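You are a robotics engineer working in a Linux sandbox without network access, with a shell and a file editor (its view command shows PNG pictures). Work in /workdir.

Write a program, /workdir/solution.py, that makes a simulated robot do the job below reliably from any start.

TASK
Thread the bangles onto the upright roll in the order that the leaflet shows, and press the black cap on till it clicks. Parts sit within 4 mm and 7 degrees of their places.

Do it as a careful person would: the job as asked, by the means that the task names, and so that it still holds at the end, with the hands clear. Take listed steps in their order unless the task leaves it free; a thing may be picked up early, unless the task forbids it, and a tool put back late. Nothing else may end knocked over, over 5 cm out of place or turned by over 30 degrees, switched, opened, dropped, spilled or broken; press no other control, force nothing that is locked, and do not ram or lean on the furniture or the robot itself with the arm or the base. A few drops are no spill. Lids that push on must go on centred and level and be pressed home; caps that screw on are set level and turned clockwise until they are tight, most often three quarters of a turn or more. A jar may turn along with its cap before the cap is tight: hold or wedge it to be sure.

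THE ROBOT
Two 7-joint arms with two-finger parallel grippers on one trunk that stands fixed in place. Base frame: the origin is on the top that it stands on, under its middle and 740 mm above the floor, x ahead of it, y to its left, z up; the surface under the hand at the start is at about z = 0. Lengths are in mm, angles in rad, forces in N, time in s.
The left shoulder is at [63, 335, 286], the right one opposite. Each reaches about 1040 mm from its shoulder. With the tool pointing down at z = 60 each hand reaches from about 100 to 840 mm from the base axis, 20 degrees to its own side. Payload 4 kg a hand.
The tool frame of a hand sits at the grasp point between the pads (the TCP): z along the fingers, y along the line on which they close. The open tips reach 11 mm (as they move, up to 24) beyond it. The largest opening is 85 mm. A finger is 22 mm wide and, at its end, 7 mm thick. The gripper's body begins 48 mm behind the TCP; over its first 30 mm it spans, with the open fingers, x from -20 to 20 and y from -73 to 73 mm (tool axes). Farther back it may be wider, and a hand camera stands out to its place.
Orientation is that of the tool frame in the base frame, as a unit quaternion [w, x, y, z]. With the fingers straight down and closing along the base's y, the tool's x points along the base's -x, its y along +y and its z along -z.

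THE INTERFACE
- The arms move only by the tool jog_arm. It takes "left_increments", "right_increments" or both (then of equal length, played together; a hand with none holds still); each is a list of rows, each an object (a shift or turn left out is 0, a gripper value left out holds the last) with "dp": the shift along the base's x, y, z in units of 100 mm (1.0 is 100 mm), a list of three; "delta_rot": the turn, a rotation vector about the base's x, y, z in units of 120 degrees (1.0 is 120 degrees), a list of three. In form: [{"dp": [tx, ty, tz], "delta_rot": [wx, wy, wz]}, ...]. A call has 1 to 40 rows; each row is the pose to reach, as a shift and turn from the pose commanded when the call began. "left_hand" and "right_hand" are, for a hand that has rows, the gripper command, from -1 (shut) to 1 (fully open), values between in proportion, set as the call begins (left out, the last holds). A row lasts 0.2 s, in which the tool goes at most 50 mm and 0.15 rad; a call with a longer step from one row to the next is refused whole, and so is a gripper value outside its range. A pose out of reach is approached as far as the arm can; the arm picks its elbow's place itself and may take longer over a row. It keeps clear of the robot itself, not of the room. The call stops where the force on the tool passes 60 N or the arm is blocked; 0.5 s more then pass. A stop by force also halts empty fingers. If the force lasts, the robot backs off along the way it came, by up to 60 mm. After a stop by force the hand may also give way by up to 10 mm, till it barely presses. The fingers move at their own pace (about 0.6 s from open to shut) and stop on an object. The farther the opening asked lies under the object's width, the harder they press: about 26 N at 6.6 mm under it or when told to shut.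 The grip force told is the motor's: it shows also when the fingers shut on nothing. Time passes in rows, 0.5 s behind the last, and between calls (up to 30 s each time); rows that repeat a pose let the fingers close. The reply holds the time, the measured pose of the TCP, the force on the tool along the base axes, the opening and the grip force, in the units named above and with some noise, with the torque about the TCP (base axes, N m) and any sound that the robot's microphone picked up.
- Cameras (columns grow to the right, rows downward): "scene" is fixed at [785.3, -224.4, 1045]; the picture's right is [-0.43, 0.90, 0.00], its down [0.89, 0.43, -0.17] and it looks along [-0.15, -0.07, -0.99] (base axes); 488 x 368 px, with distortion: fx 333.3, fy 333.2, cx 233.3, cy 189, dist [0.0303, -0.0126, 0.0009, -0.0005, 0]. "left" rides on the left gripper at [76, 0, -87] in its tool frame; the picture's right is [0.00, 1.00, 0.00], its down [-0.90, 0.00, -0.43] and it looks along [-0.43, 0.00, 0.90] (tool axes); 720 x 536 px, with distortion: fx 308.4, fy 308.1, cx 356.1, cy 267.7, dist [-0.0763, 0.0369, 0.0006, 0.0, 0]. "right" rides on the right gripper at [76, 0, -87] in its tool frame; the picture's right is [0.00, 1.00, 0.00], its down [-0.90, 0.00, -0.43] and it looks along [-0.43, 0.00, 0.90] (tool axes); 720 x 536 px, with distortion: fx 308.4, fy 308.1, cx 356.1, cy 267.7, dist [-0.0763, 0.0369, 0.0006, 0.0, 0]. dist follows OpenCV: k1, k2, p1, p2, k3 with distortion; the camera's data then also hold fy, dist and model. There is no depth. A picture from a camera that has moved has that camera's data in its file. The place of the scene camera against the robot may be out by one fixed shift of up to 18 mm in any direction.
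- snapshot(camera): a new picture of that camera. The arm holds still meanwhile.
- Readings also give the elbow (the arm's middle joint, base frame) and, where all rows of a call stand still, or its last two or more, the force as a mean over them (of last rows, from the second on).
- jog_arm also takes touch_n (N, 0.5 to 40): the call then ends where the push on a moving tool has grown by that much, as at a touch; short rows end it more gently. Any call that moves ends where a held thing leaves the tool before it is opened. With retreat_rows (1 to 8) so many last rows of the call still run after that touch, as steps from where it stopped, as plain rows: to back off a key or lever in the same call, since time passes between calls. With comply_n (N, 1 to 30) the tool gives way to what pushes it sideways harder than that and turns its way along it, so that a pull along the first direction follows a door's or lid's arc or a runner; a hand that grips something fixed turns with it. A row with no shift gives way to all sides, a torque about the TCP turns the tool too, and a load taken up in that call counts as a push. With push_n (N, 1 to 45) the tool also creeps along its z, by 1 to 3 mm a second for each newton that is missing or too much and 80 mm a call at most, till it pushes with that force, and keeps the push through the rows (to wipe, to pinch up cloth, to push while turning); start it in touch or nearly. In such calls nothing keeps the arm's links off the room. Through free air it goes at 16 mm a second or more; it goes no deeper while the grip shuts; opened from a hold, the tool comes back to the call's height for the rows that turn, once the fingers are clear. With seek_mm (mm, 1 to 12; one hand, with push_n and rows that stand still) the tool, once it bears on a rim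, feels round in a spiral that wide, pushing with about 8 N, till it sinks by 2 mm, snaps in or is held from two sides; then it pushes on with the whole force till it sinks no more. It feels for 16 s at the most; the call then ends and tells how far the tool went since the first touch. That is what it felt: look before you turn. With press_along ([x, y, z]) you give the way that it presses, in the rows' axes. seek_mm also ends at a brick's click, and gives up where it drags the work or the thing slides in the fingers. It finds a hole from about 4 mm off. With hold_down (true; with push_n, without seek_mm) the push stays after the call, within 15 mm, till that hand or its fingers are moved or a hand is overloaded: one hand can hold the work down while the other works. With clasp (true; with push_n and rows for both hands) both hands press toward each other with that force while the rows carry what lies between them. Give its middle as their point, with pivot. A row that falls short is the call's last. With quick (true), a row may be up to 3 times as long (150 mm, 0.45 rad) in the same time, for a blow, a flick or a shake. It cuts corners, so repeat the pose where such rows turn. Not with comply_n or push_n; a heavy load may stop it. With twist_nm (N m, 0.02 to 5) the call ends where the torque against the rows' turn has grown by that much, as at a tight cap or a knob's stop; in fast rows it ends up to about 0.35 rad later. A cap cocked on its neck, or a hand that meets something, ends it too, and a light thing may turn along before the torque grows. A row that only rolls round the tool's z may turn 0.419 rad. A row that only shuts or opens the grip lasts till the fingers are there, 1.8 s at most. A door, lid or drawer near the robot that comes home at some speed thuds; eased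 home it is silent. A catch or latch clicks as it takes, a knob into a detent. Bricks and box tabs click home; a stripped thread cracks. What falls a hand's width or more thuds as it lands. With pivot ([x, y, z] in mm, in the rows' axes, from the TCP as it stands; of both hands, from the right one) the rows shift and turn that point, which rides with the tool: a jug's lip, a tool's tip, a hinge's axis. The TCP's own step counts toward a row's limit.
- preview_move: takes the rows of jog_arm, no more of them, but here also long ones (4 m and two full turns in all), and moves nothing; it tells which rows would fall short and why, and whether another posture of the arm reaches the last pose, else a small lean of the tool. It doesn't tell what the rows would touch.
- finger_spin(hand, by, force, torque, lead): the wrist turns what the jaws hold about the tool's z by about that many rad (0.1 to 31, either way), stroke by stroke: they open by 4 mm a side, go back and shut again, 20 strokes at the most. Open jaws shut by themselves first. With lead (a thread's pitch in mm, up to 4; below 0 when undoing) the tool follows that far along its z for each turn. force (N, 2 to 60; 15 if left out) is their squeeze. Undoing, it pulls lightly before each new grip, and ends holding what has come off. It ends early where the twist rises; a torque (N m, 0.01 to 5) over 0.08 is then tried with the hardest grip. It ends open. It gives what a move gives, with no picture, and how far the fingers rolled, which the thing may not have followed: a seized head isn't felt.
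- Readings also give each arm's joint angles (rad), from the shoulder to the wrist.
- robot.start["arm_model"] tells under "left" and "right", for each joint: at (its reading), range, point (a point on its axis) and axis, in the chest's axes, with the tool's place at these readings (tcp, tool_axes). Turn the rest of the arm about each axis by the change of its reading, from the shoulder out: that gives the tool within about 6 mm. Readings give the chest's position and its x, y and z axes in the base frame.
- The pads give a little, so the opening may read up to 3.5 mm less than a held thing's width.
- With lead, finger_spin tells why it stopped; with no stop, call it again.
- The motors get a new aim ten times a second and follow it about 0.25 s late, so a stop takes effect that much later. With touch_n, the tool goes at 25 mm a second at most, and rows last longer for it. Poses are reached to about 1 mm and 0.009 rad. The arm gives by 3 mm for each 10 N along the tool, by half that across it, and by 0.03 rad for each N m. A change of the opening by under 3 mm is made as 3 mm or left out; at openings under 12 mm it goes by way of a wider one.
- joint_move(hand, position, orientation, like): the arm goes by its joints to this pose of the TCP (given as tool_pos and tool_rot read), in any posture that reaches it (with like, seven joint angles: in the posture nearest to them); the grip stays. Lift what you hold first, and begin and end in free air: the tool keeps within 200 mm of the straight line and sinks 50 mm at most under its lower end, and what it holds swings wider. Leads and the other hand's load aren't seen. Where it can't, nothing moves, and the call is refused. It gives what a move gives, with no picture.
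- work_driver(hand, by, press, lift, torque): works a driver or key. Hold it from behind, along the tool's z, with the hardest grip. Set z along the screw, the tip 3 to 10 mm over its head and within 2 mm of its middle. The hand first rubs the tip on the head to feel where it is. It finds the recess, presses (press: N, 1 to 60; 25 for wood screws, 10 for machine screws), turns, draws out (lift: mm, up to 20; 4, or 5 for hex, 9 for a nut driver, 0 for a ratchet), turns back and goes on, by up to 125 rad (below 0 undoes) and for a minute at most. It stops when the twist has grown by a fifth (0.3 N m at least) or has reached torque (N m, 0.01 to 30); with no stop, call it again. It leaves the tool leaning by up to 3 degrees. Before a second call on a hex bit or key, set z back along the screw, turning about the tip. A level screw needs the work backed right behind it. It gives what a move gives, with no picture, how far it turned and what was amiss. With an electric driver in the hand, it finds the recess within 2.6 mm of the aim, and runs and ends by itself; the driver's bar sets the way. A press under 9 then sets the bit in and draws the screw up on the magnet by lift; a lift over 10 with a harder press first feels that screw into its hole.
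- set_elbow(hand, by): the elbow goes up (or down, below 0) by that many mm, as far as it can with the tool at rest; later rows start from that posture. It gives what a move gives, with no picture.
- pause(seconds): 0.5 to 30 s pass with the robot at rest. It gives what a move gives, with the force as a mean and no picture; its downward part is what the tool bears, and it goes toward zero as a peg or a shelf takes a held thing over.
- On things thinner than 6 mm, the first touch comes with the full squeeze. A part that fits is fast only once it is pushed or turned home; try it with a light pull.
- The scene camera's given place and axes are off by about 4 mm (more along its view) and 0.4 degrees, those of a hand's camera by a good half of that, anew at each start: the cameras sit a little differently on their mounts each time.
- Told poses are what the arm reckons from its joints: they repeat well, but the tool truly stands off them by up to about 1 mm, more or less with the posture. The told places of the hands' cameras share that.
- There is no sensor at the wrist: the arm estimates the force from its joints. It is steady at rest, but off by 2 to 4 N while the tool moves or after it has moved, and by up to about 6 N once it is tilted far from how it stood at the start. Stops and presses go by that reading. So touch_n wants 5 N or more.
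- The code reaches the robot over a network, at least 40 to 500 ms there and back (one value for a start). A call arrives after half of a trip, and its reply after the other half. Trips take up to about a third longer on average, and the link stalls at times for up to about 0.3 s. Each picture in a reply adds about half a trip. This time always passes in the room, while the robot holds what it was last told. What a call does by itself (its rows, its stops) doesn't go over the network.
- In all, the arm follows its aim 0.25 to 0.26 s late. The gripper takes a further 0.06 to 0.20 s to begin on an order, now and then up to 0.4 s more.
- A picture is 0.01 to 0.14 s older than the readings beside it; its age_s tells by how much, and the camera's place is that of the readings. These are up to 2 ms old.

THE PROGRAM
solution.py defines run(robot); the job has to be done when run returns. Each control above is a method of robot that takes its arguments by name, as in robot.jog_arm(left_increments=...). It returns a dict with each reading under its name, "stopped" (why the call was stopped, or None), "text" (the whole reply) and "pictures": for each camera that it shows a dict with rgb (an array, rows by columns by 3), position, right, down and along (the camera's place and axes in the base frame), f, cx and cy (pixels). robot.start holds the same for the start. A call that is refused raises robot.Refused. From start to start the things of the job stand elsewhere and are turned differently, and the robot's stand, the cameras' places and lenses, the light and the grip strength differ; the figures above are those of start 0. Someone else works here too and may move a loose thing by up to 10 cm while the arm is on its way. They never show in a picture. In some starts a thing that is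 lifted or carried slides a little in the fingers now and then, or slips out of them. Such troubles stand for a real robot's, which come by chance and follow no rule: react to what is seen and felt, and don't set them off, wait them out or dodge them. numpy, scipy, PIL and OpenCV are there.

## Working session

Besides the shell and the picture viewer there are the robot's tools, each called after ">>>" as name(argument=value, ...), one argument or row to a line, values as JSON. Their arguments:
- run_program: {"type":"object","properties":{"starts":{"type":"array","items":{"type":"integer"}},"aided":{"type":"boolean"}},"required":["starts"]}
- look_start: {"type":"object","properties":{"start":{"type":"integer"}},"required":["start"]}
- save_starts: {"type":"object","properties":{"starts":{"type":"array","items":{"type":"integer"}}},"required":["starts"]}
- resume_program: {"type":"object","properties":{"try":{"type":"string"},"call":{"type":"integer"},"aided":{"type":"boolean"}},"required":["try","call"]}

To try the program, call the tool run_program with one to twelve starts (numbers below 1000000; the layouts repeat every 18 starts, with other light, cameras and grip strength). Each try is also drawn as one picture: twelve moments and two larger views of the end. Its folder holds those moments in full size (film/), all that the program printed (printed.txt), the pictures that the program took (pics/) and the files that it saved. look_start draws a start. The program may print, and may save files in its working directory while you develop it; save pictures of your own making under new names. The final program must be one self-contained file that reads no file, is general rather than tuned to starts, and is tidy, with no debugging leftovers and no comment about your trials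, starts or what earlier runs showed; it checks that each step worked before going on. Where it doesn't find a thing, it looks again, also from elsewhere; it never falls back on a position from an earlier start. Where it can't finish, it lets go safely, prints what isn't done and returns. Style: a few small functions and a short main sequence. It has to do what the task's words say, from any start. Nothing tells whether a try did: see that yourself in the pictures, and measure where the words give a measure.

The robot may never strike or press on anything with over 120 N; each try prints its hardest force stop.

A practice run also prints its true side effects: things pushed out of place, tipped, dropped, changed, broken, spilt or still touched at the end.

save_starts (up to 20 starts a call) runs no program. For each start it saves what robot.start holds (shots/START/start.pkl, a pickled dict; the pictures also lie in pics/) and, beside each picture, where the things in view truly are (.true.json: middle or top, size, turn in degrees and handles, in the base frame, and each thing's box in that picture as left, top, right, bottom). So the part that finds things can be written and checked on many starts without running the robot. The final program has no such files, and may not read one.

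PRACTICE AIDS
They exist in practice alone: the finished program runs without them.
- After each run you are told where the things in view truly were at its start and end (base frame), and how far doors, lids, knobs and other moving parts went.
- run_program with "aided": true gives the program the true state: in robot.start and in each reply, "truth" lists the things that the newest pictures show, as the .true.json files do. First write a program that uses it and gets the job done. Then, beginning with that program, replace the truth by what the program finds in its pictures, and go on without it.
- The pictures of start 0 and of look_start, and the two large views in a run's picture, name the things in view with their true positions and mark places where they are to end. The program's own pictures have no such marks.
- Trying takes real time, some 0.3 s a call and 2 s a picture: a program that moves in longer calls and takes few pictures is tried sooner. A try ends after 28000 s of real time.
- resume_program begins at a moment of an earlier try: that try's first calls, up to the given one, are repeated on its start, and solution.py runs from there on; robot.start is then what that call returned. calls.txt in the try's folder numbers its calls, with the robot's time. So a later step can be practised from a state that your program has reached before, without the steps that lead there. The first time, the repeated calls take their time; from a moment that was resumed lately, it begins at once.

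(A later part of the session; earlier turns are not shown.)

```bash
cd /workdir; python3 -c "
import cv2,numpy as np
ims=[cv2.imread(f'shots/{i}/pics/000_right.png') for i in [1,4,11,14]]
cv2.imwrite(f'v/r.png',np.vstack([np.hstack(ims[r*2:r*2+2]) for r in range(2)]))
"
python3 -c "
import json,pickle,collections,numpy as np
import cv2
im=np.full((1000,1000,3),255,np.uint8)
def P(x,y): return (int(-y+100),int(1000-x))
for i in range(18):
    T={}
    for c in ['scene','left','right']:
        for t in json.load(open(f'shots/{i}/pics/000_{c}.true.json'))['things']: T[(t['name'],tuple(t['centre']))]=t
    B=[t for t in T.values() if t['name']!='leaflet']
    C=np.array([t['centre'][:2] for t in B]); D=np.linalg.norm(C[:,None]-C[None],axis=2)+np.eye(len(B))*1e4
    ri=[k for k,t in enumerate(B) if t['name']=='bangle roll'][0]
    print(i,'min gap',D.min().round(),'to roll',D[ri].min().round(),'max r from shoulder',np.linalg.norm(C-[60,-335],axis=1).max().round(), 'min',np.linalg.norm(C-[60,-335],axis=1).min().round(),[ (t['name'],t['tilt'],t['foot_top_z']) for t in B if t['tilt'] or t['foot_top_z'][0]])
    for t in T.values():
        x,y,_=t['centre']
        if t['name']=='leaflet':
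            a=np.radians(t['yaw']);u=np.array([np.cos(a),np.sin(a)]);v=np.array([-u[1],u[0]])
            q=[np.array([x,y])+s*210*u+r*96*v for s,r in[(1,1),(1,-1),(-1,-1),(-1,1)]]
            cv2.polylines(im,[np.array([P(*p) for p in q])],True,(200,200,200))
        else: cv2.circle(im,P(x,y),int(t['size'][0]/2),(0,0,255) if t['name']=='bangle roll' else (0,0,0) if 'cap' in t['name'] else (255,128,0))
for k in range(0,1001,100):
    cv2.putText(im,str(k),P(k,90),0,.4,(0,0,0)); cv2.putText(im,str(-k),P(10,-k),0,.4,(0,0,0))
cv2.imwrite('v/map.png',im)
"
```

```text
0 min gap 88.0 to roll 123.0 max r from shoulder 807.0 min 306.0 []
1 min gap 90.0 to roll 147.0 max r from shoulder 788.0 min 217.0 []
2 min gap 84.0 to roll 126.0 max r from shoulder 816.0 min 309.0 []
3 min gap 96.0 to roll 123.0 max r from shoulder 808.0 min 323.0 []
4 min gap 107.0 to roll 135.0 max r from shoulder 789.0 min 249.0 []
5 min gap 89.0 to roll 128.0 max r from shoulder 885.0 min 276.0 []
6 min gap 78.0 to roll 139.0 max r from shoulder 829.0 min 300.0 []
7 min gap 83.0 to roll 135.0 max r from shoulder 877.0 min 314.0 []
8 min gap 91.0 to roll 116.0 max r from shoulder 857.0 min 250.0 []
9 min gap 85.0 to roll 127.0 max r from shoulder 847.0 min 287.0 []
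10 min gap 101.0 to roll 124.0 max r from shoulder 912.0 min 288.0 []
11 min gap 78.0 to roll 129.0 max r from shoulder 843.0 min 234.0 []
12 min gap 89.0 to roll 127.0 max r from shoulder 804.0 min 290.0 []
13 min gap 85.0 to roll 142.0 max r from shoulder 812.0 min 285.0 []
14 min gap 93.0 to roll 136.0 max r from shoulder 832.0 min 207.0 []
15 min gap 90.0 to roll 123.0 max r from shoulder 802.0 min 279.0 []
16 min gap 93.0 to roll 125.0 max r from shoulder 846.0 min 228.0 []
17 min gap 93.0 to roll 113.0 max r from shoulder 848.0 min 328.0 []
```

View /workdir/v/r.png

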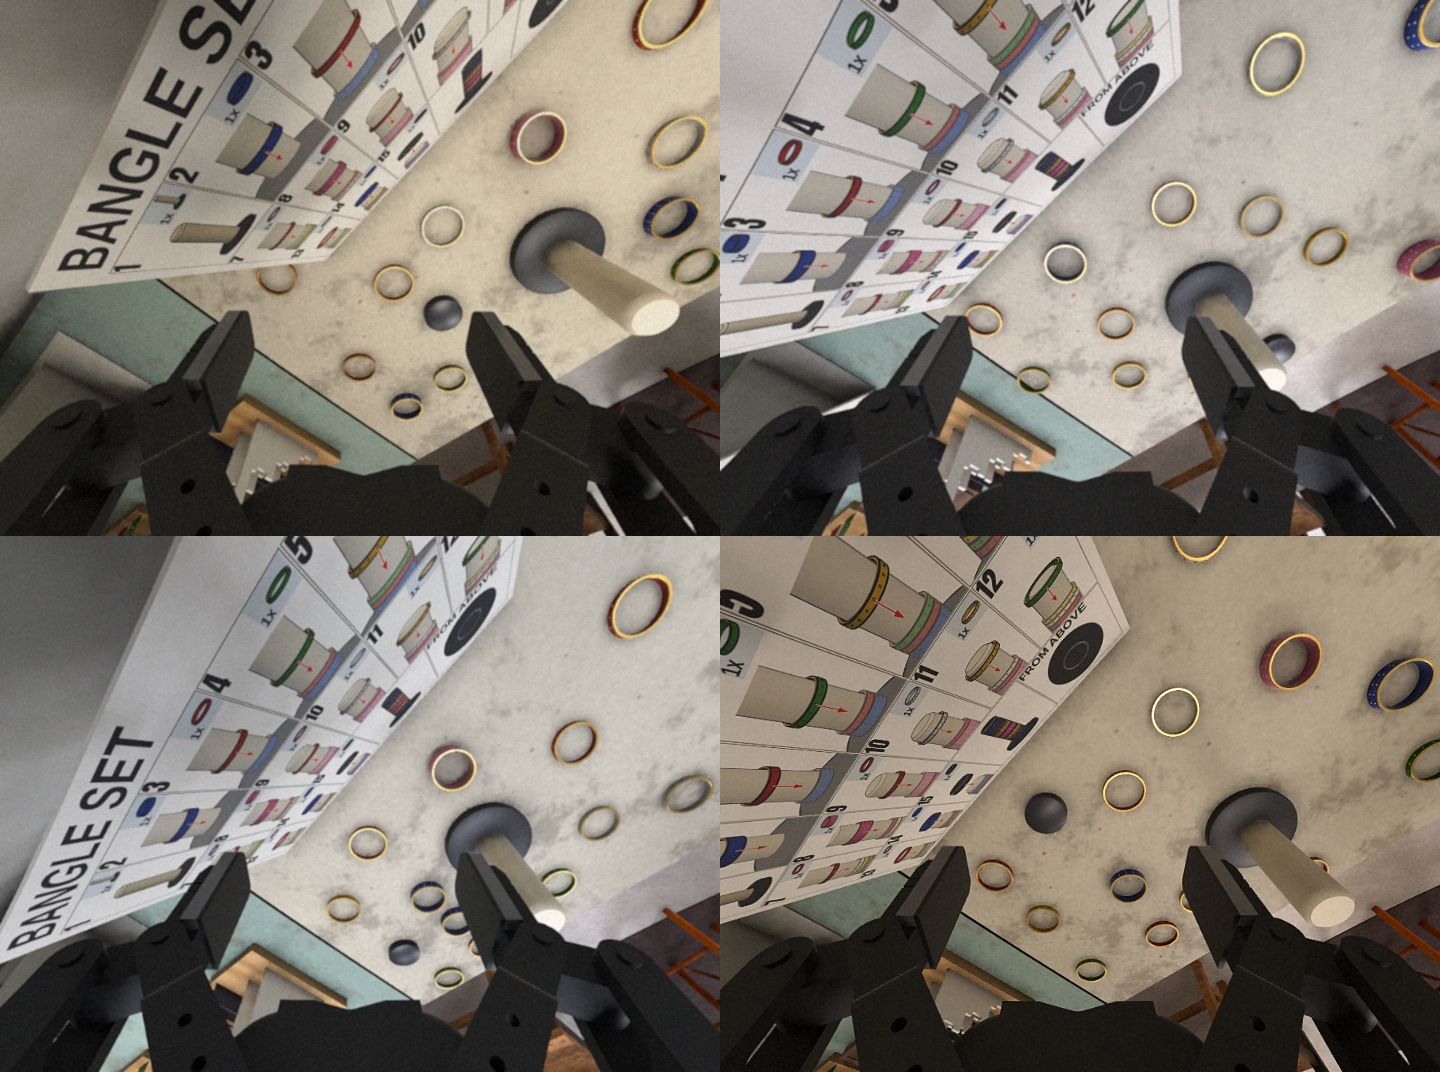

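View /workdir/v/map.png

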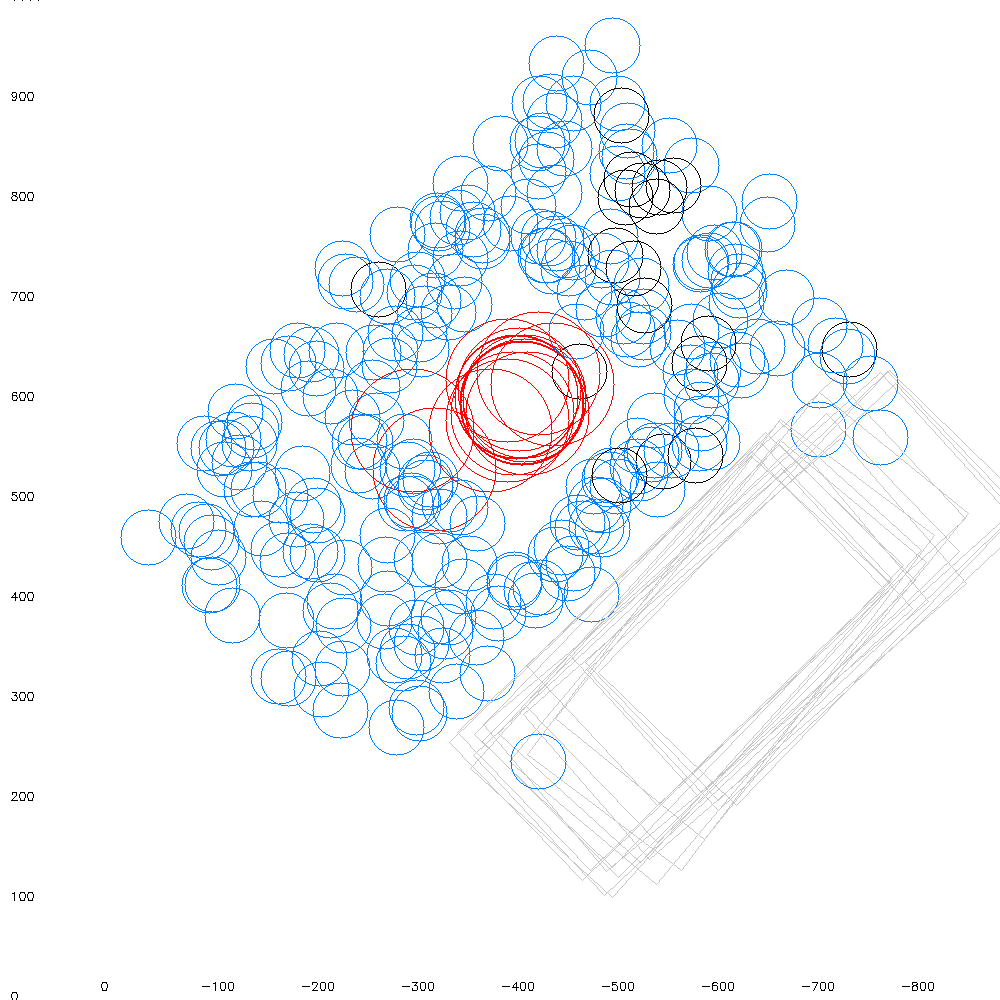

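```bash
cd /workdir; mkdir -p dev; cat > dev/base.py <<'EOF'
import numpy as np, cv2, pickle, time
from scipy.spatial.transform import Rotation as Rot
np.set_printoptions(precision=2, suppress=True, linewidth=200)
UP=np.array([0,0,1.])
def tool_rot(head, tilt=0.0):
    """camera on the side `head` (rad); fingers leaning towards it by tilt"""
    h=np.array([np.cos(head),np.sin(head),0])
    z=np.sin(tilt)*h-np.cos(tilt)*UP
    x=np.cos(tilt)*h+np.sin(tilt)*UP
    return np.column_stack([x,np.cross(z,x),z])
class Arm:
    def __init__(s,robot,hand='right'):
        s.robot=robot; s.hand=hand; s.last=robot.start; s.log=[]
    @property
    def pos(s): return np.array(s.last[s.hand+'_tool_pos'],float)
    @property
    def rot(s):
        w,x,y,z=s.last[s.hand+'_tool_rot']; return Rot.from_quat([x,y,z,w]).as_matrix()
    def rows(s,pos,rot,step=40,turn=.14,hold=0):
        dp=np.asarray(pos,float)-s.pos; dr=Rot.from_matrix(rot@s.rot.T).as_rotvec()
        n=int(max(1,np.ceil(np.linalg.norm(dp)/step),np.ceil(np.linalg.norm(dr)/turn)))
        r=[{'dp':list(dp*k/n/100),'delta_rot':list(dr*k/n/np.radians(120))} for k in range(1,n+1)]
        return r+[r[-1]]*hold
    def move(s,pos=None,rot=None,width=None,step=40,hold=0,**kw):
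        pos=s.pos if pos is None else pos; rot=s.rot if rot is None else rot
        if width is not None: kw[s.hand+'_hand']=width/42.5-1
        s.last=s.robot.jog_arm(**{s.hand+'_increments':s.rows(pos,rot,step,hold=hold)[:40]},**kw)
        s.say('move',pos); return s.last
    def say(s,tag,pos=None):
        L=s.last;h=s.hand
        print(tag,'t',L['time'],'aim',None if pos is None else np.array(pos),'at',s.pos,'F',L[h+'_force'],'w',L[h+'_width'],'g',L[h+'_gripper_force'],'q',L[h+'_joint angles'],'el',L[h+'_elbow'],'stop',L['stopped'],'pics',list(L.get('pictures',{})), [l for l in L['text'].split('\n') if not l.startswith(('left_','right_','chest','time'))])
    def snap(s,tag='',cam=None):
        cam=cam or s.hand
        r=s.robot.snapshot(camera=cam)
        s.log.append(dict(tag=tag,pic=r['pictures'][cam],pos=s.pos,rot=s.rot,truth=r.get('truth'),width=s.last[s.hand+'_width']))
        return r
    def save(s): pickle.dump(s.log,open('log.pkl','wb'))
def things(r):
    t=r['truth']
    return t['things'] if isinstance(t,dict) and 'things' in t else t
EOF
cat > dev/e1.py <<'EOF'
def run(robot):
    A=Arm(robot)
    print(type(robot.start['truth']), str(robot.start['truth'])[:600])
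    print([m for m in dir(robot) if not m.startswith('_')])
    try:
        A.move([520,-470,360],tool_rot(np.radians(100)))
        A.move([540,-470,340],tool_rot(np.radians(45),-.3)); r=A.snap('leaflet'); print(r['text'], r.keys())
        A.move([500,-510,260],tool_rot(np.radians(45),-.45)); A.snap('leaflet2')
        A.move([580,-407,260],tool_rot(np.radians(0),0)); A.snap('roll')
        A.move([580,-407,190],tool_rot(np.radians(0),0)); A.snap('roll')
        A.move([580,-407,200],tool_rot(np.radians(0),.45)); A.snap('roll')
        A.move([539,-563,230],tool_rot(np.radians(0),0))
        A.move([539,-563,30],tool_rot(np.radians(0),0)); A.snap('cap')
        A.move([539,-563,230],tool_rot(np.radians(0),0))
        A.move([505,-180,230],tool_rot(np.radians(0),0))
        A.move([505,-180,80],tool_rot(np.radians(0),0)); A.snap('blue')
        A.move([505,-180,30],tool_rot(np.radians(0),0),width=70); A.snap('blue')
    finally: A.save()
EOF
cat dev/base.py dev/e1.py > solution.py
```

```text
(no output)
```

>>> run_program(
  starts=[0],
  aided=true,
)

```text
start 0: the program ran to its end; ended at 13 s after 20 calls; force stops 0; side effects: none; picture: runs/002_start0/film.png
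truly, at the start (base frame, mm): bangle roll middle [580.0, -407.0, 81.0], turned 135.0 degrees; wide blue bangle middle [505.0, -180.0, 7.0], turned -62.0 degrees; red bangle middle [684.0, -543.0, 4.0], turned 17.0 degrees; green bangle middle [860.0, -442.0, 4.0], turned -58.0 degrees; yellow bangle middle [427.0, -467.0, 4.0], turned 18.0 degrees; white bangle middle [771.0, -373.0, 4.0], turned 26.0 degrees; red bangle middle [732.0, -468.0, 4.0], turned -35.0 degrees; wide pink bangle middle [436.0, -285.0, 10.0], turned -55.0 degrees; red bangle middle [675.0, -719.0, 4.0], turned 5.0 degrees; white bangle middle [363.0, -376.0, 4.0], turned 173.0 degrees; yellow bangle middle [751.0, -634.0, 4.0], turned -157.0 degrees; green bangle middle [666.0, -319.0, 4.0], turned 141.0 degrees; red bangle middle [557.0, -104.0, 4.0], turned -177.0 degrees; wide blue bangle middle [631.0, -613.0, 7.0], turned -42.0 degrees; black roll cap middle [539.0, -563.0, 7.0], turned -155.0 degrees; leaflet middle [372.0, -642.0, 133.0], turned 134.0 degrees
truly, at the end (base frame, mm): bangle roll middle [580.0, -407.0, 81.0], turned 135.0 degrees; wide blue bangle middle [505.0, -180.0, 7.0], turned -62.0 degrees; red bangle middle [684.0, -543.0, 4.0], turned 17.0 degrees; green bangle middle [860.0, -442.0, 4.0], turned -58.0 degrees; yellow bangle middle [427.0, -467.0, 4.0], turned 18.0 degrees; white bangle middle [771.0, -373.0, 4.0], turned 26.0 degrees; red bangle middle [732.0, -468.0, 4.0], turned -35.0 degrees; wide pink bangle middle [436.0, -285.0, 10.0], turned -55.0 degrees; red bangle middle [675.0, -719.0, 4.0], turned 5.0 degrees; white bangle middle [363.0, -376.0, 4.0], turned 173.0 degrees; yellow bangle middle [751.0, -634.0, 4.0], turned -157.0 degrees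; green bangle middle [666.0, -319.0, 4.0], turned 141.0 degrees; red bangle middle [557.0, -104.0, 4.0], turned -177.0 degrees; wide blue bangle middle [631.0, -613.0, 7.0], turned -42.0 degrees; black roll cap middle [539.0, -563.0, 7.0], turned -155.0 degrees; leaflet middle [372.0, -642.0, 133.0], turned 134.0 degrees
 allow a turn about the tool's z of: [0.0, -6.283]"]
move t 7.8 aim [ 539 -563  230] at [ 491.2 -474.6  349.6] F [-0.2, 1.9, 1.0] w 85.3 g 0.1 q [0.394, 0.984, 2.021, 1.347, -1.026, 2.049, -3.058] el [392.1, -208.0, 513.9] stop None pics [] ['right hand out of reach, approached as far as the arm can: row 1 (row 1: joint 6, 7 at its end (1 is at the shoulder); short by 10.0 mm and 0.122 rad)', "right joints allow a turn about the tool's z of: [0.0, -6.283]"]
move t 8.6 aim [ 539 -563   30] at [ 490.7 -476.1  346.4] F [-0.5, 0.8, -0.6] w 85.3 g 0.0 q [0.393, 0.986, 2.021, 1.363, -1.031, 2.042, -3.065] el [392.9, -207.9, 513.0] stop None pics [] ['right hand out of reach, approached as far as the arm can: row 1 (row 1: joint 6, 7 at its end (1 is at the shoulder); short by 19.0 mm and 0.122 rad)', "right joints allow a turn about the tool's z of: [0.0, -6.283]"]
move t 9.5 aim [ 539 -563  230] at [ 489.7 -476.2  345.2] F [0.8, 0.1, 0.1] w 85.3 g 0.1 q [0.394, 0.988, 2.021, 1.368, -1.03, 2.039, -3.061] el [393.2, -207.2, 513.0] stop None pics [] ['right hand out of reach, approached as far as the arm can: row 1 (row 1: joint 6, 7 at its end (1 is at the shoulder); short by 9.0 mm and 0.122 rad)', "right joints allow a turn about the tool's z of: [0.0, -6.283]"]
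move t 10.2 aim [ 505 -180  230] at [ 489.9 -475.9  344.7] F [1.1, 2.1, 0.0] w 85.3 g 0.0 q [0.389, 1.0, 2.039, 1.37, -1.042, 2.053, -3.06] el [396.0, -207.9, 508.0] stop None pics [] ['right hand out of reach, approached as far as the arm can: row 1 (row 1: joint 6, 7 at its end (1 is at the shoulder); short by 20.0 mm and 0.122 rad)', "right joints allow a turn about the tool's z of: [0.0, -6.283]"]
move t 11.0 aim [ 505 -180   80] at [ 489.  -473.9  342.4] F [-0.5, 2.2, 0.1] w 85.3 g 0.0 q [0.403, 1.005, 2.047, 1.388, -1.042, 2.044, -3.063] el [395.0, -203.2, 506.1] stop None pics [] ['right hand out of reach, approached as far as the arm can: row 1 (row 1: joint 6, 7 at its end (1 is at the shoulder); short by 24.0 mm and 0.122 rad)', "right joints allow a turn about the tool's z of: [0.0, -6.283]"]
move t 12.4 aim [ 505 -180   30] at [ 487.4 -473.1  339.6] F [0.0, 0.4, 0.9] w 69.9 g 0.1 q [0.408, 1.011, 2.051, 1.401, -1.04, 2.039, -3.065] el [395.9, -201.1, 504.0] stop None pics [] ['right hand out of reach, approached as far as the arm can: row 1 (row 1: joint 6, 7 at its end (1 is at the shoulder); short by 28.0 mm and 0.14 rad)', "right joints allow a turn about the tool's z of: [0.0, -6.283]"]
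```

```bash
cd /workdir; ls -R runs | head -40; cat runs/002_start0/printed.txt | head -30; cat runs/002_start0/calls.txt | cut -c1-200
```

```text
runs:
002_start0

runs/002_start0:
calls.txt
film
film.png
log.pkl
pics
printed.txt
solution.py

runs/002_start0/film:
00_0s.png
01_0s.png
02_5s.png
03_5s.png
04_5s.png
05_5s.png
06_10s.png
07_10s.png
08_10s.png
09_10s.png
10_13s.png
11_13s.png

runs/002_start0/pics:
000_left.json
000_left.png
000_right.json
000_right.png
000_scene.json
000_scene.png
003_right.json
003_right.png
005_right.json
005_right.png
008_right.json
008_right.png
010_right.json
<class 'list'> [{'name': 'bangle roll', 'centre': [580.0, -407.0, 81.0], 'size': [124.0, 124.0, 161.0], 'yaw': 135.0, 'tilt': 0, 'foot_top_z': [0.0, 161.0]}, {'name': 'wide blue bangle', 'centre': [505.0, -180.0, 7.0], 'size': [56.0, 56.0, 14.0], 'yaw': -62.0, 'tilt': 0, 'foot_top_z': [0.0, 14.0]}, {'name': 'red bangle', 'centre': [684.0, -543.0, 4.0], 'size': [56.0, 56.0, 8.0], 'yaw': 17.0, 'tilt': 0, 'foot_top_z': [0.0, 8.0]}, {'name': 'green bangle', 'centre': [860.0, -442.0, 4.0], 'size': [56.0, 56.0, 8.0], 'yaw': -58.0, 'tilt': 0, 'foot_top_z': [0.0, 8.0]}, {'name': 'yellow bangle', 'centre': [427.0, -4
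['Refused', 'start']
move t 2.7 aim [ 520 -470  360] at [ 495.1 -472.9  356.7] F [0.2, 0.3, -0.7] w 85.3 g 0.0 q [0.387, 0.951, 1.976, 1.302, -1.009, 2.049, -3.065] el [386.0, -213.1, 524.9] stop None pics [] ['right hand out of reach, approached as far as the arm can: row 9 (row 9: joint 6, 7 at its end (1 is at the shoulder); short by 4.0 mm and 0.035 rad)', "right joints allow a turn about the tool's z of: [0.0, -6.283]"]
move t 3.4 aim [ 540 -470  340] at [ 494.1 -473.6  355.5] F [0.2, 0.6, -0.1] w 85.3 g 0.1 q [0.387, 0.949, 1.972, 1.307, -1.005, 2.046, -3.061] el [386.0, -213.1, 526.0] stop None pics [] ['right hand out of reach, approached as far as the arm can: row 1 (row 1: joint 6, 7 at its end (1 is at the shoulder); short by 5.0 mm and 0.122 rad)', "right joints allow a turn about the tool's z of: [0.0, -6.283]"]
taken dict_keys(['stopped', 'text', 'taken', 'truth', 'pictures'])
move t 4.3 aim [ 500 -510  260] at [ 493.  -473.7  353.6] F [-0.5, 0.6, -0.9] w 85.3 g 0.0 q [0.389, 0.969, 2.0, 1.323, -1.018, 2.051, -3.061] el [389.1, -210.0, 520.0] stop None pics [] ['right hand out of reach, approached as far as the arm can: row 1 (row 1: joint 6, 7 at its end (1 is at the shoulder); short by 8.0 mm and 0.122 rad)', "right joints allow a turn about the tool's z of: [0.0, -6.283]"]
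move t 5.2 aim [ 580 -407  260] at [ 492.2 -474.1  353.8] F [0.0, 0.5, 0.2] w 85.3 g 0.0 q [0.389, 0.967, 2.0, 1.325, -1.016, 2.051, -3.058] el [389.1, -211.0, 520.1] stop None pics [] ['right hand out of reach, approached as far as the arm can: row 1 (row 1: joint 6, 7 at its end (1 is at the shoulder); short by 9.0 mm and 0.122 rad)', "right joints allow a turn about the tool's z of: [0.0, -6.283]"]
move t 6.1 aim [ 580 -407  190] at [ 492.1 -474.1  351.3] F [0.4, 1.9, 0.2] w 85.3 g 0.1 q [0.398, 0.972, 2.007, 1.339, -1.018, 2.04, -3.061] el [389.1, -206.8, 518.0] stop None pics [] ['right hand out of reach, approached as far as the arm can: row 1 (row 1: joint 6, 7 at its end (1 is at the shoulder); short by 12.0 mm and 0.122 rad)', "right joints allow a turn about the tool's z of: [0.0, -6.283]"]
move t 7.0 aim [ 580 -407  200] at [ 492.2 -474.2  350.6] F [0.7, 1.0, 1.2] w 85.3 g 0.1 q [0.398, 0.974, 2.007, 1.342, -1.018, 2.04, -3.068] el [389.0, -206.9, 516.9] stop None pics [] ['right hand out of reach, approached as far as the arm can: row 1 (row 1: joint 6, 7 at its end (1 is at the shoulder); short by 12.0 mm and 0.122 rad)', "right joints allow a turn about the tool's z of: [0.0, -6.283]"]
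move t 7.8 aim [ 539 -563  230] at [ 491.2 -474.6  349.6] F [-0.2, 1.9, 1.0] w 85.3 g 0.1 q [0.394, 0.984, 2.021, 1.347, -1.026, 2.049, -3.058] el [392.1, -208.0, 513.9] stop None pics [] ['right hand out of reach, approached as far as the arm can: row 1 (row 1: joint 6, 7 at its end (1 is at the shoulder); short by 10.0 mm and 0.122 rad)', "right joints allow a turn about the tool's z of: [0.0, -6.283]"]
move t 8.6 aim [ 539 -563   30] at [ 490.7 -476.1  346.4] F [-0.5, 0.8, -0.6] w 85.3 g 0.0 q [0.393, 0.986, 2.021, 1.363, -1.031, 2.042, -3.065] el [392.9, -207.9, 513.0] stop None pics [] ['right hand out of reach, approached as far as the arm can: row 1 (row 1: joint 6, 7 at its end (1 is at the shoulder); short by 19.0 mm and 0.122 rad)', "right joints allow a turn about the tool's z of: [0.0, -6.283]"]
move t 9.5 aim [ 539 -563  230] at [ 489.7 -476.2  345.2] F [0.8, 0.1, 0.1] w 85.3 g 0.1 q [0.394, 0.988, 2.021, 1.368, -1.03, 2.039, -3.061] el [393.2, -207.2, 513.0] stop None pics [] ['right hand out of reach, approached as far as the arm can: row 1 (row 1: joint 6, 7 at its end (1 is at the shoulder); short by 9.0 mm and 0.122 rad)', "right joints allow a turn about the tool's z of: [0.0, -6.283]"]
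move t 10.2 aim [ 505 -180  230] at [ 489.9 -475.9  344.7] F [1.1, 2.1, 0.0] w 85.3 g 0.0 q [0.389, 1.0, 2.039, 1.37, -1.042, 2.053, -3.06] el [396.0, -207.9, 508.0] stop None pics [] ['right hand out of reach, approached as far as the arm can: row 1 (row 1: joint 6, 7 at its end (1 is at the shoulder); short by 20.0 mm and 0.122 rad)', "right joints allow a turn about the tool's z of: [0.0, -6.283]"]
move t 11.0 aim [ 505 -180   80] at [ 489.  -473.9  342.4] F [-0.5, 2.2, 0.1] w 85.3 g 0.0 q [0.403, 1.005, 2.047, 1.388, -1.042, 2.044, -3.063] el [395.0, -203.2, 506.1] stop None pics [] ['right hand out of reach, approached as far as the arm can: row 1 (row 1: joint 6, 7 at its end (1 is at the shoulder); short by 24.0 mm and 0.122 rad)', "right joints allow a turn about the tool's z of: [0.0, -6.283]"]
move t 12.4 aim [ 505 -180   30] at [ 487.4 -473.1  339.6] F [0.0, 0.4, 0.9] w 69.9 g 0.1 q [0.408, 1.011, 2.051, 1.401, -1.04, 2.039, -3.065] el [395.9, -201.1, 504.0] stop None pics [] ['right hand out of reach, approached as far as the arm can: row 1 (row 1: joint 6, 7 at its end (1 is at the shoulder); short by 28.0 mm and 0.14 rad)', "right joints allow a turn about the tool's z of: [0.0, -6.283]"]
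1 2.7 s jog_arm
2 3.4 s jog_arm
3 3.5 s snapshot
4 4.3 s jog_arm
5 4.4 s snapshot
6 5.2 s jog_arm
7 5.3 s snapshot
8 6.1 s jog_arm
9 6.1 s snapshot
10 7.0 s jog_arm
11 7.0 s snapshot
12 7.8 s jog_arm
13 8.6 s jog_arm
14 8.7 s snapshot
15 9.5 s jog_arm
16 10.2 s jog_arm
17 11.0 s jog_arm
18 11.1 s snapshot
19 12.4 s jog_arm
20 12.5 s snapshot
```

```bash
cd /workdir; cat > dev/base.py <<'EOF'
import numpy as np, cv2, pickle, time
from scipy.spatial.transform import Rotation as Rot
np.set_printoptions(precision=2, suppress=True, linewidth=200)
UP=np.array([0,0,1.])
def tool_rot(head, tilt=0.0):
    """camera on the side `head` (rad); fingers leaning towards it by tilt"""
    h=np.array([np.cos(head),np.sin(head),0])
    z=np.sin(tilt)*h-np.cos(tilt)*UP
    x=np.cos(tilt)*h+np.sin(tilt)*UP
    return np.column_stack([x,np.cross(z,x),z])
def quat(R):
    x,y,z,w=Rot.from_matrix(R).as_quat(); return [w,x,y,z]
class Arm:
    def __init__(s,robot,hand='right'):
        s.robot=robot; s.hand=hand; s.last=robot.start; s.log=[]
    @property
    def pos(s): return np.array(s.last[s.hand+'_tool_pos'],float)
    @property
    def rot(s):
        w,x,y,z=s.last[s.hand+'_tool_rot']; return Rot.from_quat([x,y,z,w]).as_matrix()
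    def rows(s,pos,rot,step=40,turn=.14,hold=0):
        dp=np.asarray(pos,float)-s.pos; dr=Rot.from_matrix(rot@s.rot.T).as_rotvec()
        n=int(max(1,np.ceil(np.linalg.norm(dp)/step),np.ceil(np.linalg.norm(dr)/turn)))
        r=[{'dp':list(dp*k/n/100),'delta_rot':list(dr*k/n/np.radians(120))} for k in range(1,n+1)]
        return r+[r[-1]]*hold
    def move(s,pos=None,rot=None,width=None,step=40,hold=0,**kw):
        pos=s.pos if pos is None else pos; rot=s.rot if rot is None else rot
        if width is not None: kw[s.hand+'_hand']=width/42.5-1
        s.last=s.robot.jog_arm(**{s.hand+'_increments':s.rows(pos,rot,step,hold=hold)[:40]},**kw)
        s.say('move',pos); return s.last
    def jmove(s,pos,rot,like):
        s.last=s.robot.joint_move(hand=s.hand,position=list(map(float,pos)),orientation=quat(rot),like=like); s.say('jmove',pos)
    def say(s,tag,pos=None):
        L=s.last;h=s.hand
        print(tag,'t',L['time'],'aim',None if pos is None else np.array(pos),'at',s.pos,'F',L[h+'_force'],'w',L[h+'_width'],'g',L[h+'_gripper_force'],'q',L[h+'_joint angles'],'stop',L['stopped'], [l for l in L['text'].split('\n') if not l.startswith(('left_','right_','chest','time'))])
    def snap(s,tag='',cam=None):
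        cam=cam or s.hand
        r=s.robot.snapshot(camera=cam)
        s.log.append(dict(tag=tag,pic=r['pictures'][cam],pos=s.pos,rot=s.rot,truth=r.get('truth'),width=s.last[s.hand+'_width']))
        return r
    def save(s): pickle.dump(s.log,open('log.pkl','wb'))
EOF
cat > dev/e1.py <<'EOF'
def run(robot):
    A=Arm(robot)
    try:
        A.jmove([540,-470,340],tool_rot(np.radians(45),-.3),[-.3,.4,0,1.2,0,1.5,1.1]); r=A.snap('leaflet'); print(r['text'], r.keys())
        A.move([500,-510,260],tool_rot(np.radians(45),-.45)); A.snap('leaflet2')
        A.move([580,-407,260],tool_rot(np.radians(0),0)); A.snap('roll')
        A.move([580,-407,190],tool_rot(np.radians(0),0)); A.snap('roll')
        A.move([580,-407,200],tool_rot(np.radians(0),.45)); A.snap('roll')
        A.move([539,-563,230],tool_rot(np.radians(0),0))
        A.move([539,-563,30],tool_rot(np.radians(0),0)); A.snap('cap')
        A.move([539,-563,230],tool_rot(np.radians(0),0))
        A.move([505,-180,230],tool_rot(np.radians(0),0))
        A.move([505,-180,80],tool_rot(np.radians(0),0)); A.snap('blue')
        A.move([505,-180,30],tool_rot(np.radians(0),0),width=70); A.snap('blue')
        A.move([505,-180,20],width=50,hold=3); A.snap('blue')
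    finally: A.save()
EOF
cat dev/base.py dev/e1.py > solution.py
```

```text
(no output)
```

>>> run_program(
  starts=[0],
  aided=true,
)

```text
start 0: the program ran to its end; ended at 33 s after 21 calls; force stops 0; side effects: bangle is still touched; picture: runs/003_start0/film.png
truly, at the start (base frame, mm): bangle roll middle [580.0, -407.0, 81.0], turned 135.0 degrees; wide blue bangle middle [505.0, -180.0, 7.0], turned -62.0 degrees; red bangle middle [684.0, -543.0, 4.0], turned 17.0 degrees; green bangle middle [860.0, -442.0, 4.0], turned -58.0 degrees; yellow bangle middle [427.0, -467.0, 4.0], turned 18.0 degrees; white bangle middle [771.0, -373.0, 4.0], turned 26.0 degrees; red bangle middle [732.0, -468.0, 4.0], turned -35.0 degrees; wide pink bangle middle [436.0, -285.0, 10.0], turned -55.0 degrees; red bangle middle [675.0, -719.0, 4.0], turned 5.0 degrees; white bangle middle [363.0, -376.0, 4.0], turned 173.0 degrees; yellow bangle middle [751.0, -634.0, 4.0], turned -157.0 degrees; green bangle middle [666.0, -319.0, 4.0], turned 141.0 degrees; red bangle middle [557.0, -104.0, 4.0], turned -177.0 degrees; wide blue bangle middle [631.0, -613.0, 7.0], turned -42.0 degrees; black roll cap middle [539.0, -563.0, 7.0], turned -155.0 degrees; leaflet middle [372.0, -642.0, 133.0], turned 134.0 degrees
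truly, at the end (base frame, mm): bangle roll middle [580.0, -407.0, 81.0], turned 135.0 degrees; wide blue bangle middle [506.0, -180.0, 7.0], turned -62.0 degrees; red bangle middle [684.0, -543.0, 4.0], turned 17.0 degrees; green bangle middle [860.0, -442.0, 4.0], turned -58.0 degrees; yellow bangle middle [427.0, -467.0, 4.0], turned 18.0 degrees; white bangle middle [771.0, -373.0, 4.0], turned 26.0 degrees; red bangle middle [732.0, -468.0, 4.0], turned -35.0 degrees; wide pink bangle middle [436.0, -285.0, 10.0], turned -55.0 degrees; red bangle middle [675.0, -719.0, 4.0], turned 5.0 degrees; white bangle middle [363.0, -376.0, 4.0], turned 173.0 degrees; yellow bangle middle [751.0, -634.0, 4.0], turned -157.0 degrees; green bangle middle [666.0, -319.0, 4.0], turned 141.0 degrees; red bangle middle [557.0, -104.0, 4.0], turned -177.0 degrees; wide blue bangle middle [631.0, -613.0, 7.0], turned -42.0 degrees; black roll cap middle [539.0, -563.0, 7.0], turned -155.0 degrees; green hose plug middle [375.0, -24.0, 7.0], turned -135.0 degrees
keys(['stopped', 'text', 'taken', 'truth', 'pictures'])
move t 12.4 aim [ 500 -510  260] at [ 500.  -509.8  260.2] F [-0.2, 1.5, -0.1] w 85.3 g 0.0 q [-0.052, 0.611, 0.192, 1.26, 0.269, 1.527, 0.965] stop None ["right joints allow a turn about the tool's z of: [5.061, -2.443]"]
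move t 14.5 aim [ 580 -407  260] at [ 580.7 -406.9  260. ] F [0.6, 0.4, -0.7] w 85.3 g 0.0 q [-0.01, 0.557, 0.248, 1.26, -0.136, 1.344, 0.251] stop None ["right joints allow a turn about the tool's z of: [3.84, -3.491]"]
move t 15.6 aim [ 580 -407  190] at [ 579.7 -407.3  189.7] F [0.1, 1.3, 0.5] w 85.3 g 0.0 q [-0.014, 0.606, 0.232, 1.412, -0.148, 1.134, 0.269] stop None ["right joints allow a turn about the tool's z of: [4.014, -3.665]"]
move t 17.2 aim [ 580 -407  200] at [ 580.5 -407.6  200.9] F [0.8, 2.7, -1.2] w 85.3 g 0.1 q [-0.11, 0.365, 0.12, 1.894, -0.3, 0.463, 0.45] stop None ["right joints allow a turn about the tool's z of: [4.189, -3.84]"]
move t 19.6 aim [ 539 -563  230] at [ 539.2 -561.8  229.5] F [0.1, 0.7, -1.1] w 85.3 g 0.1 q [-0.321, 0.592, 0.236, 1.299, -0.136, 1.269, 0.56] stop None ["right joints allow a turn about the tool's z of: [4.189, -3.316]"]
move t 22.0 aim [ 539 -563   30] at [ 538.6 -563.4   30.9] F [0.7, 1.2, -1.1] w 85.3 g 0.0 q [-0.34, 0.841, 0.197, 1.543, -0.215, 0.773, 0.63] stop None ["right joints allow a turn about the tool's z of: [4.363, -3.316]"]
move t 24.5 aim [ 539 -563  230] at [ 539.2 -563.4  228.5] F [-0.1, -0.6, -0.9] w 85.3 g 0.1 q [-0.314, 0.593, 0.243, 1.302, -0.134, 1.264, 0.55] stop None ["right joints allow a turn about the tool's z of: [4.189, -3.316]"]
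move t 27.8 aim [ 505 -180  230] at [ 504.7 -181.   230.7] F [1.3, 1.3, -1.0] w 85.3 g 0.0 q [0.419, 0.442, 0.148, 1.545, -0.072, 1.159, -0.251] stop None ["right joints allow a turn about the tool's z of: [3.665, -4.363]"]
move t 29.9 aim [ 505 -180   80] at [ 505.1 -179.3   79.9] F [-0.7, 0.7, 0.5] w 85.3 g 0.0 q [0.4, 0.654, 0.119, 1.74, -0.11, 0.756, -0.229] stop None ["right joints allow a turn about the tool's z of: [3.665, -4.363]"]
move t 31.0 aim [ 505 -180   30] at [ 505.6 -179.3   29.8] F [-0.1, 0.8, 0.0] w 69.9 g 0.0 q [0.41, 0.749, 0.127, 1.77, -0.138, 0.634, -0.209] stop None ["right joints allow a turn about the tool's z of: [3.665, -4.363]"]
move t 32.5 aim [ 505 -180   20] at [ 504.  -179.9   21. ] F [1.2, 0.9, 2.0] w 55.6 g 17.0 q [0.408, 0.763, 0.124, 1.78, -0.138, 0.607, -0.202] stop None ["right joints allow a turn about the tool's z of: [3.665, -4.363]"]
```

```bash
cd /workdir; cat > dev/mont.py <<'EOF'
import sys,pickle,cv2,numpy as np
# usage: mont.py run out idxs [cols] [scale]
L=pickle.load(open(sys.argv[1]+'/log.pkl','rb'))
idx=eval(sys.argv[3]); cols=int(sys.argv[4]) if len(sys.argv)>4 else 2; sc=float(sys.argv[5]) if len(sys.argv)>5 else 1
ims=[]
for i in idx:
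    im=cv2.resize(np.ascontiguousarray(L[i]['pic']['rgb'][:,:,::-1]),(int(720*sc),int(536*sc)),interpolation=cv2.INTER_CUBIC if sc>1 else cv2.INTER_AREA)
    cv2.putText(im,f"{i} {L[i]['tag']}",(5,18),0,.6,(0,255,255),2); ims.append(im)
while len(ims)%cols: ims.append(ims[0]*0)
cv2.imwrite(sys.argv[2],np.vstack([np.hstack(ims[r:r+cols]) for r in range(0,len(ims),cols)]))
EOF
head -5 runs/003_start0/printed.txt; python3 dev/mont.py runs/003_start0 v/a.png "[0,1]" 1 1.6; python3 dev/mont.py runs/003_start0 v/b.png "[2,3,4,5,6,7,8]" 3 .9
```

```text
jmove t 11.1 aim [ 540 -470  340] at [ 539.5 -469.9  339.9] F [-0.5, 0.7, 1.0] w 85.3 g 0.0 q [-0.077, 0.588, 0.131, 0.984, 0.178, 1.737, 0.995] stop None []
taken dict_keys(['stopped', 'text', 'taken', 'truth', 'pictures'])
move t 12.4 aim [ 500 -510  260] at [ 500.  -509.8  260.2] F [-0.2, 1.5, -0.1] w 85.3 g 0.0 q [-0.052, 0.611, 0.192, 1.26, 0.269, 1.527, 0.965] stop None ["right joints allow a turn about the tool's z of: [5.061, -2.443]"]
move t 14.5 aim [ 580 -407  260] at [ 580.7 -406.9  260. ] F [0.6, 0.4, -0.7] w 85.3 g 0.0 q [-0.01, 0.557, 0.248, 1.26, -0.136, 1.344, 0.251] stop None ["right joints allow a turn about the tool's z of: [3.84, -3.491]"]
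move t 15.6 aim [ 580 -407  190] at [ 579.7 -407.3  189.7] F [0.1, 1.3, 0.5] w 85.3 g 0.0 q [-0.014, 0.606, 0.232, 1.412, -0.148, 1.134, 0.269] stop None ["right joints allow a turn about the tool's z of: [4.014, -3.665]"]
```

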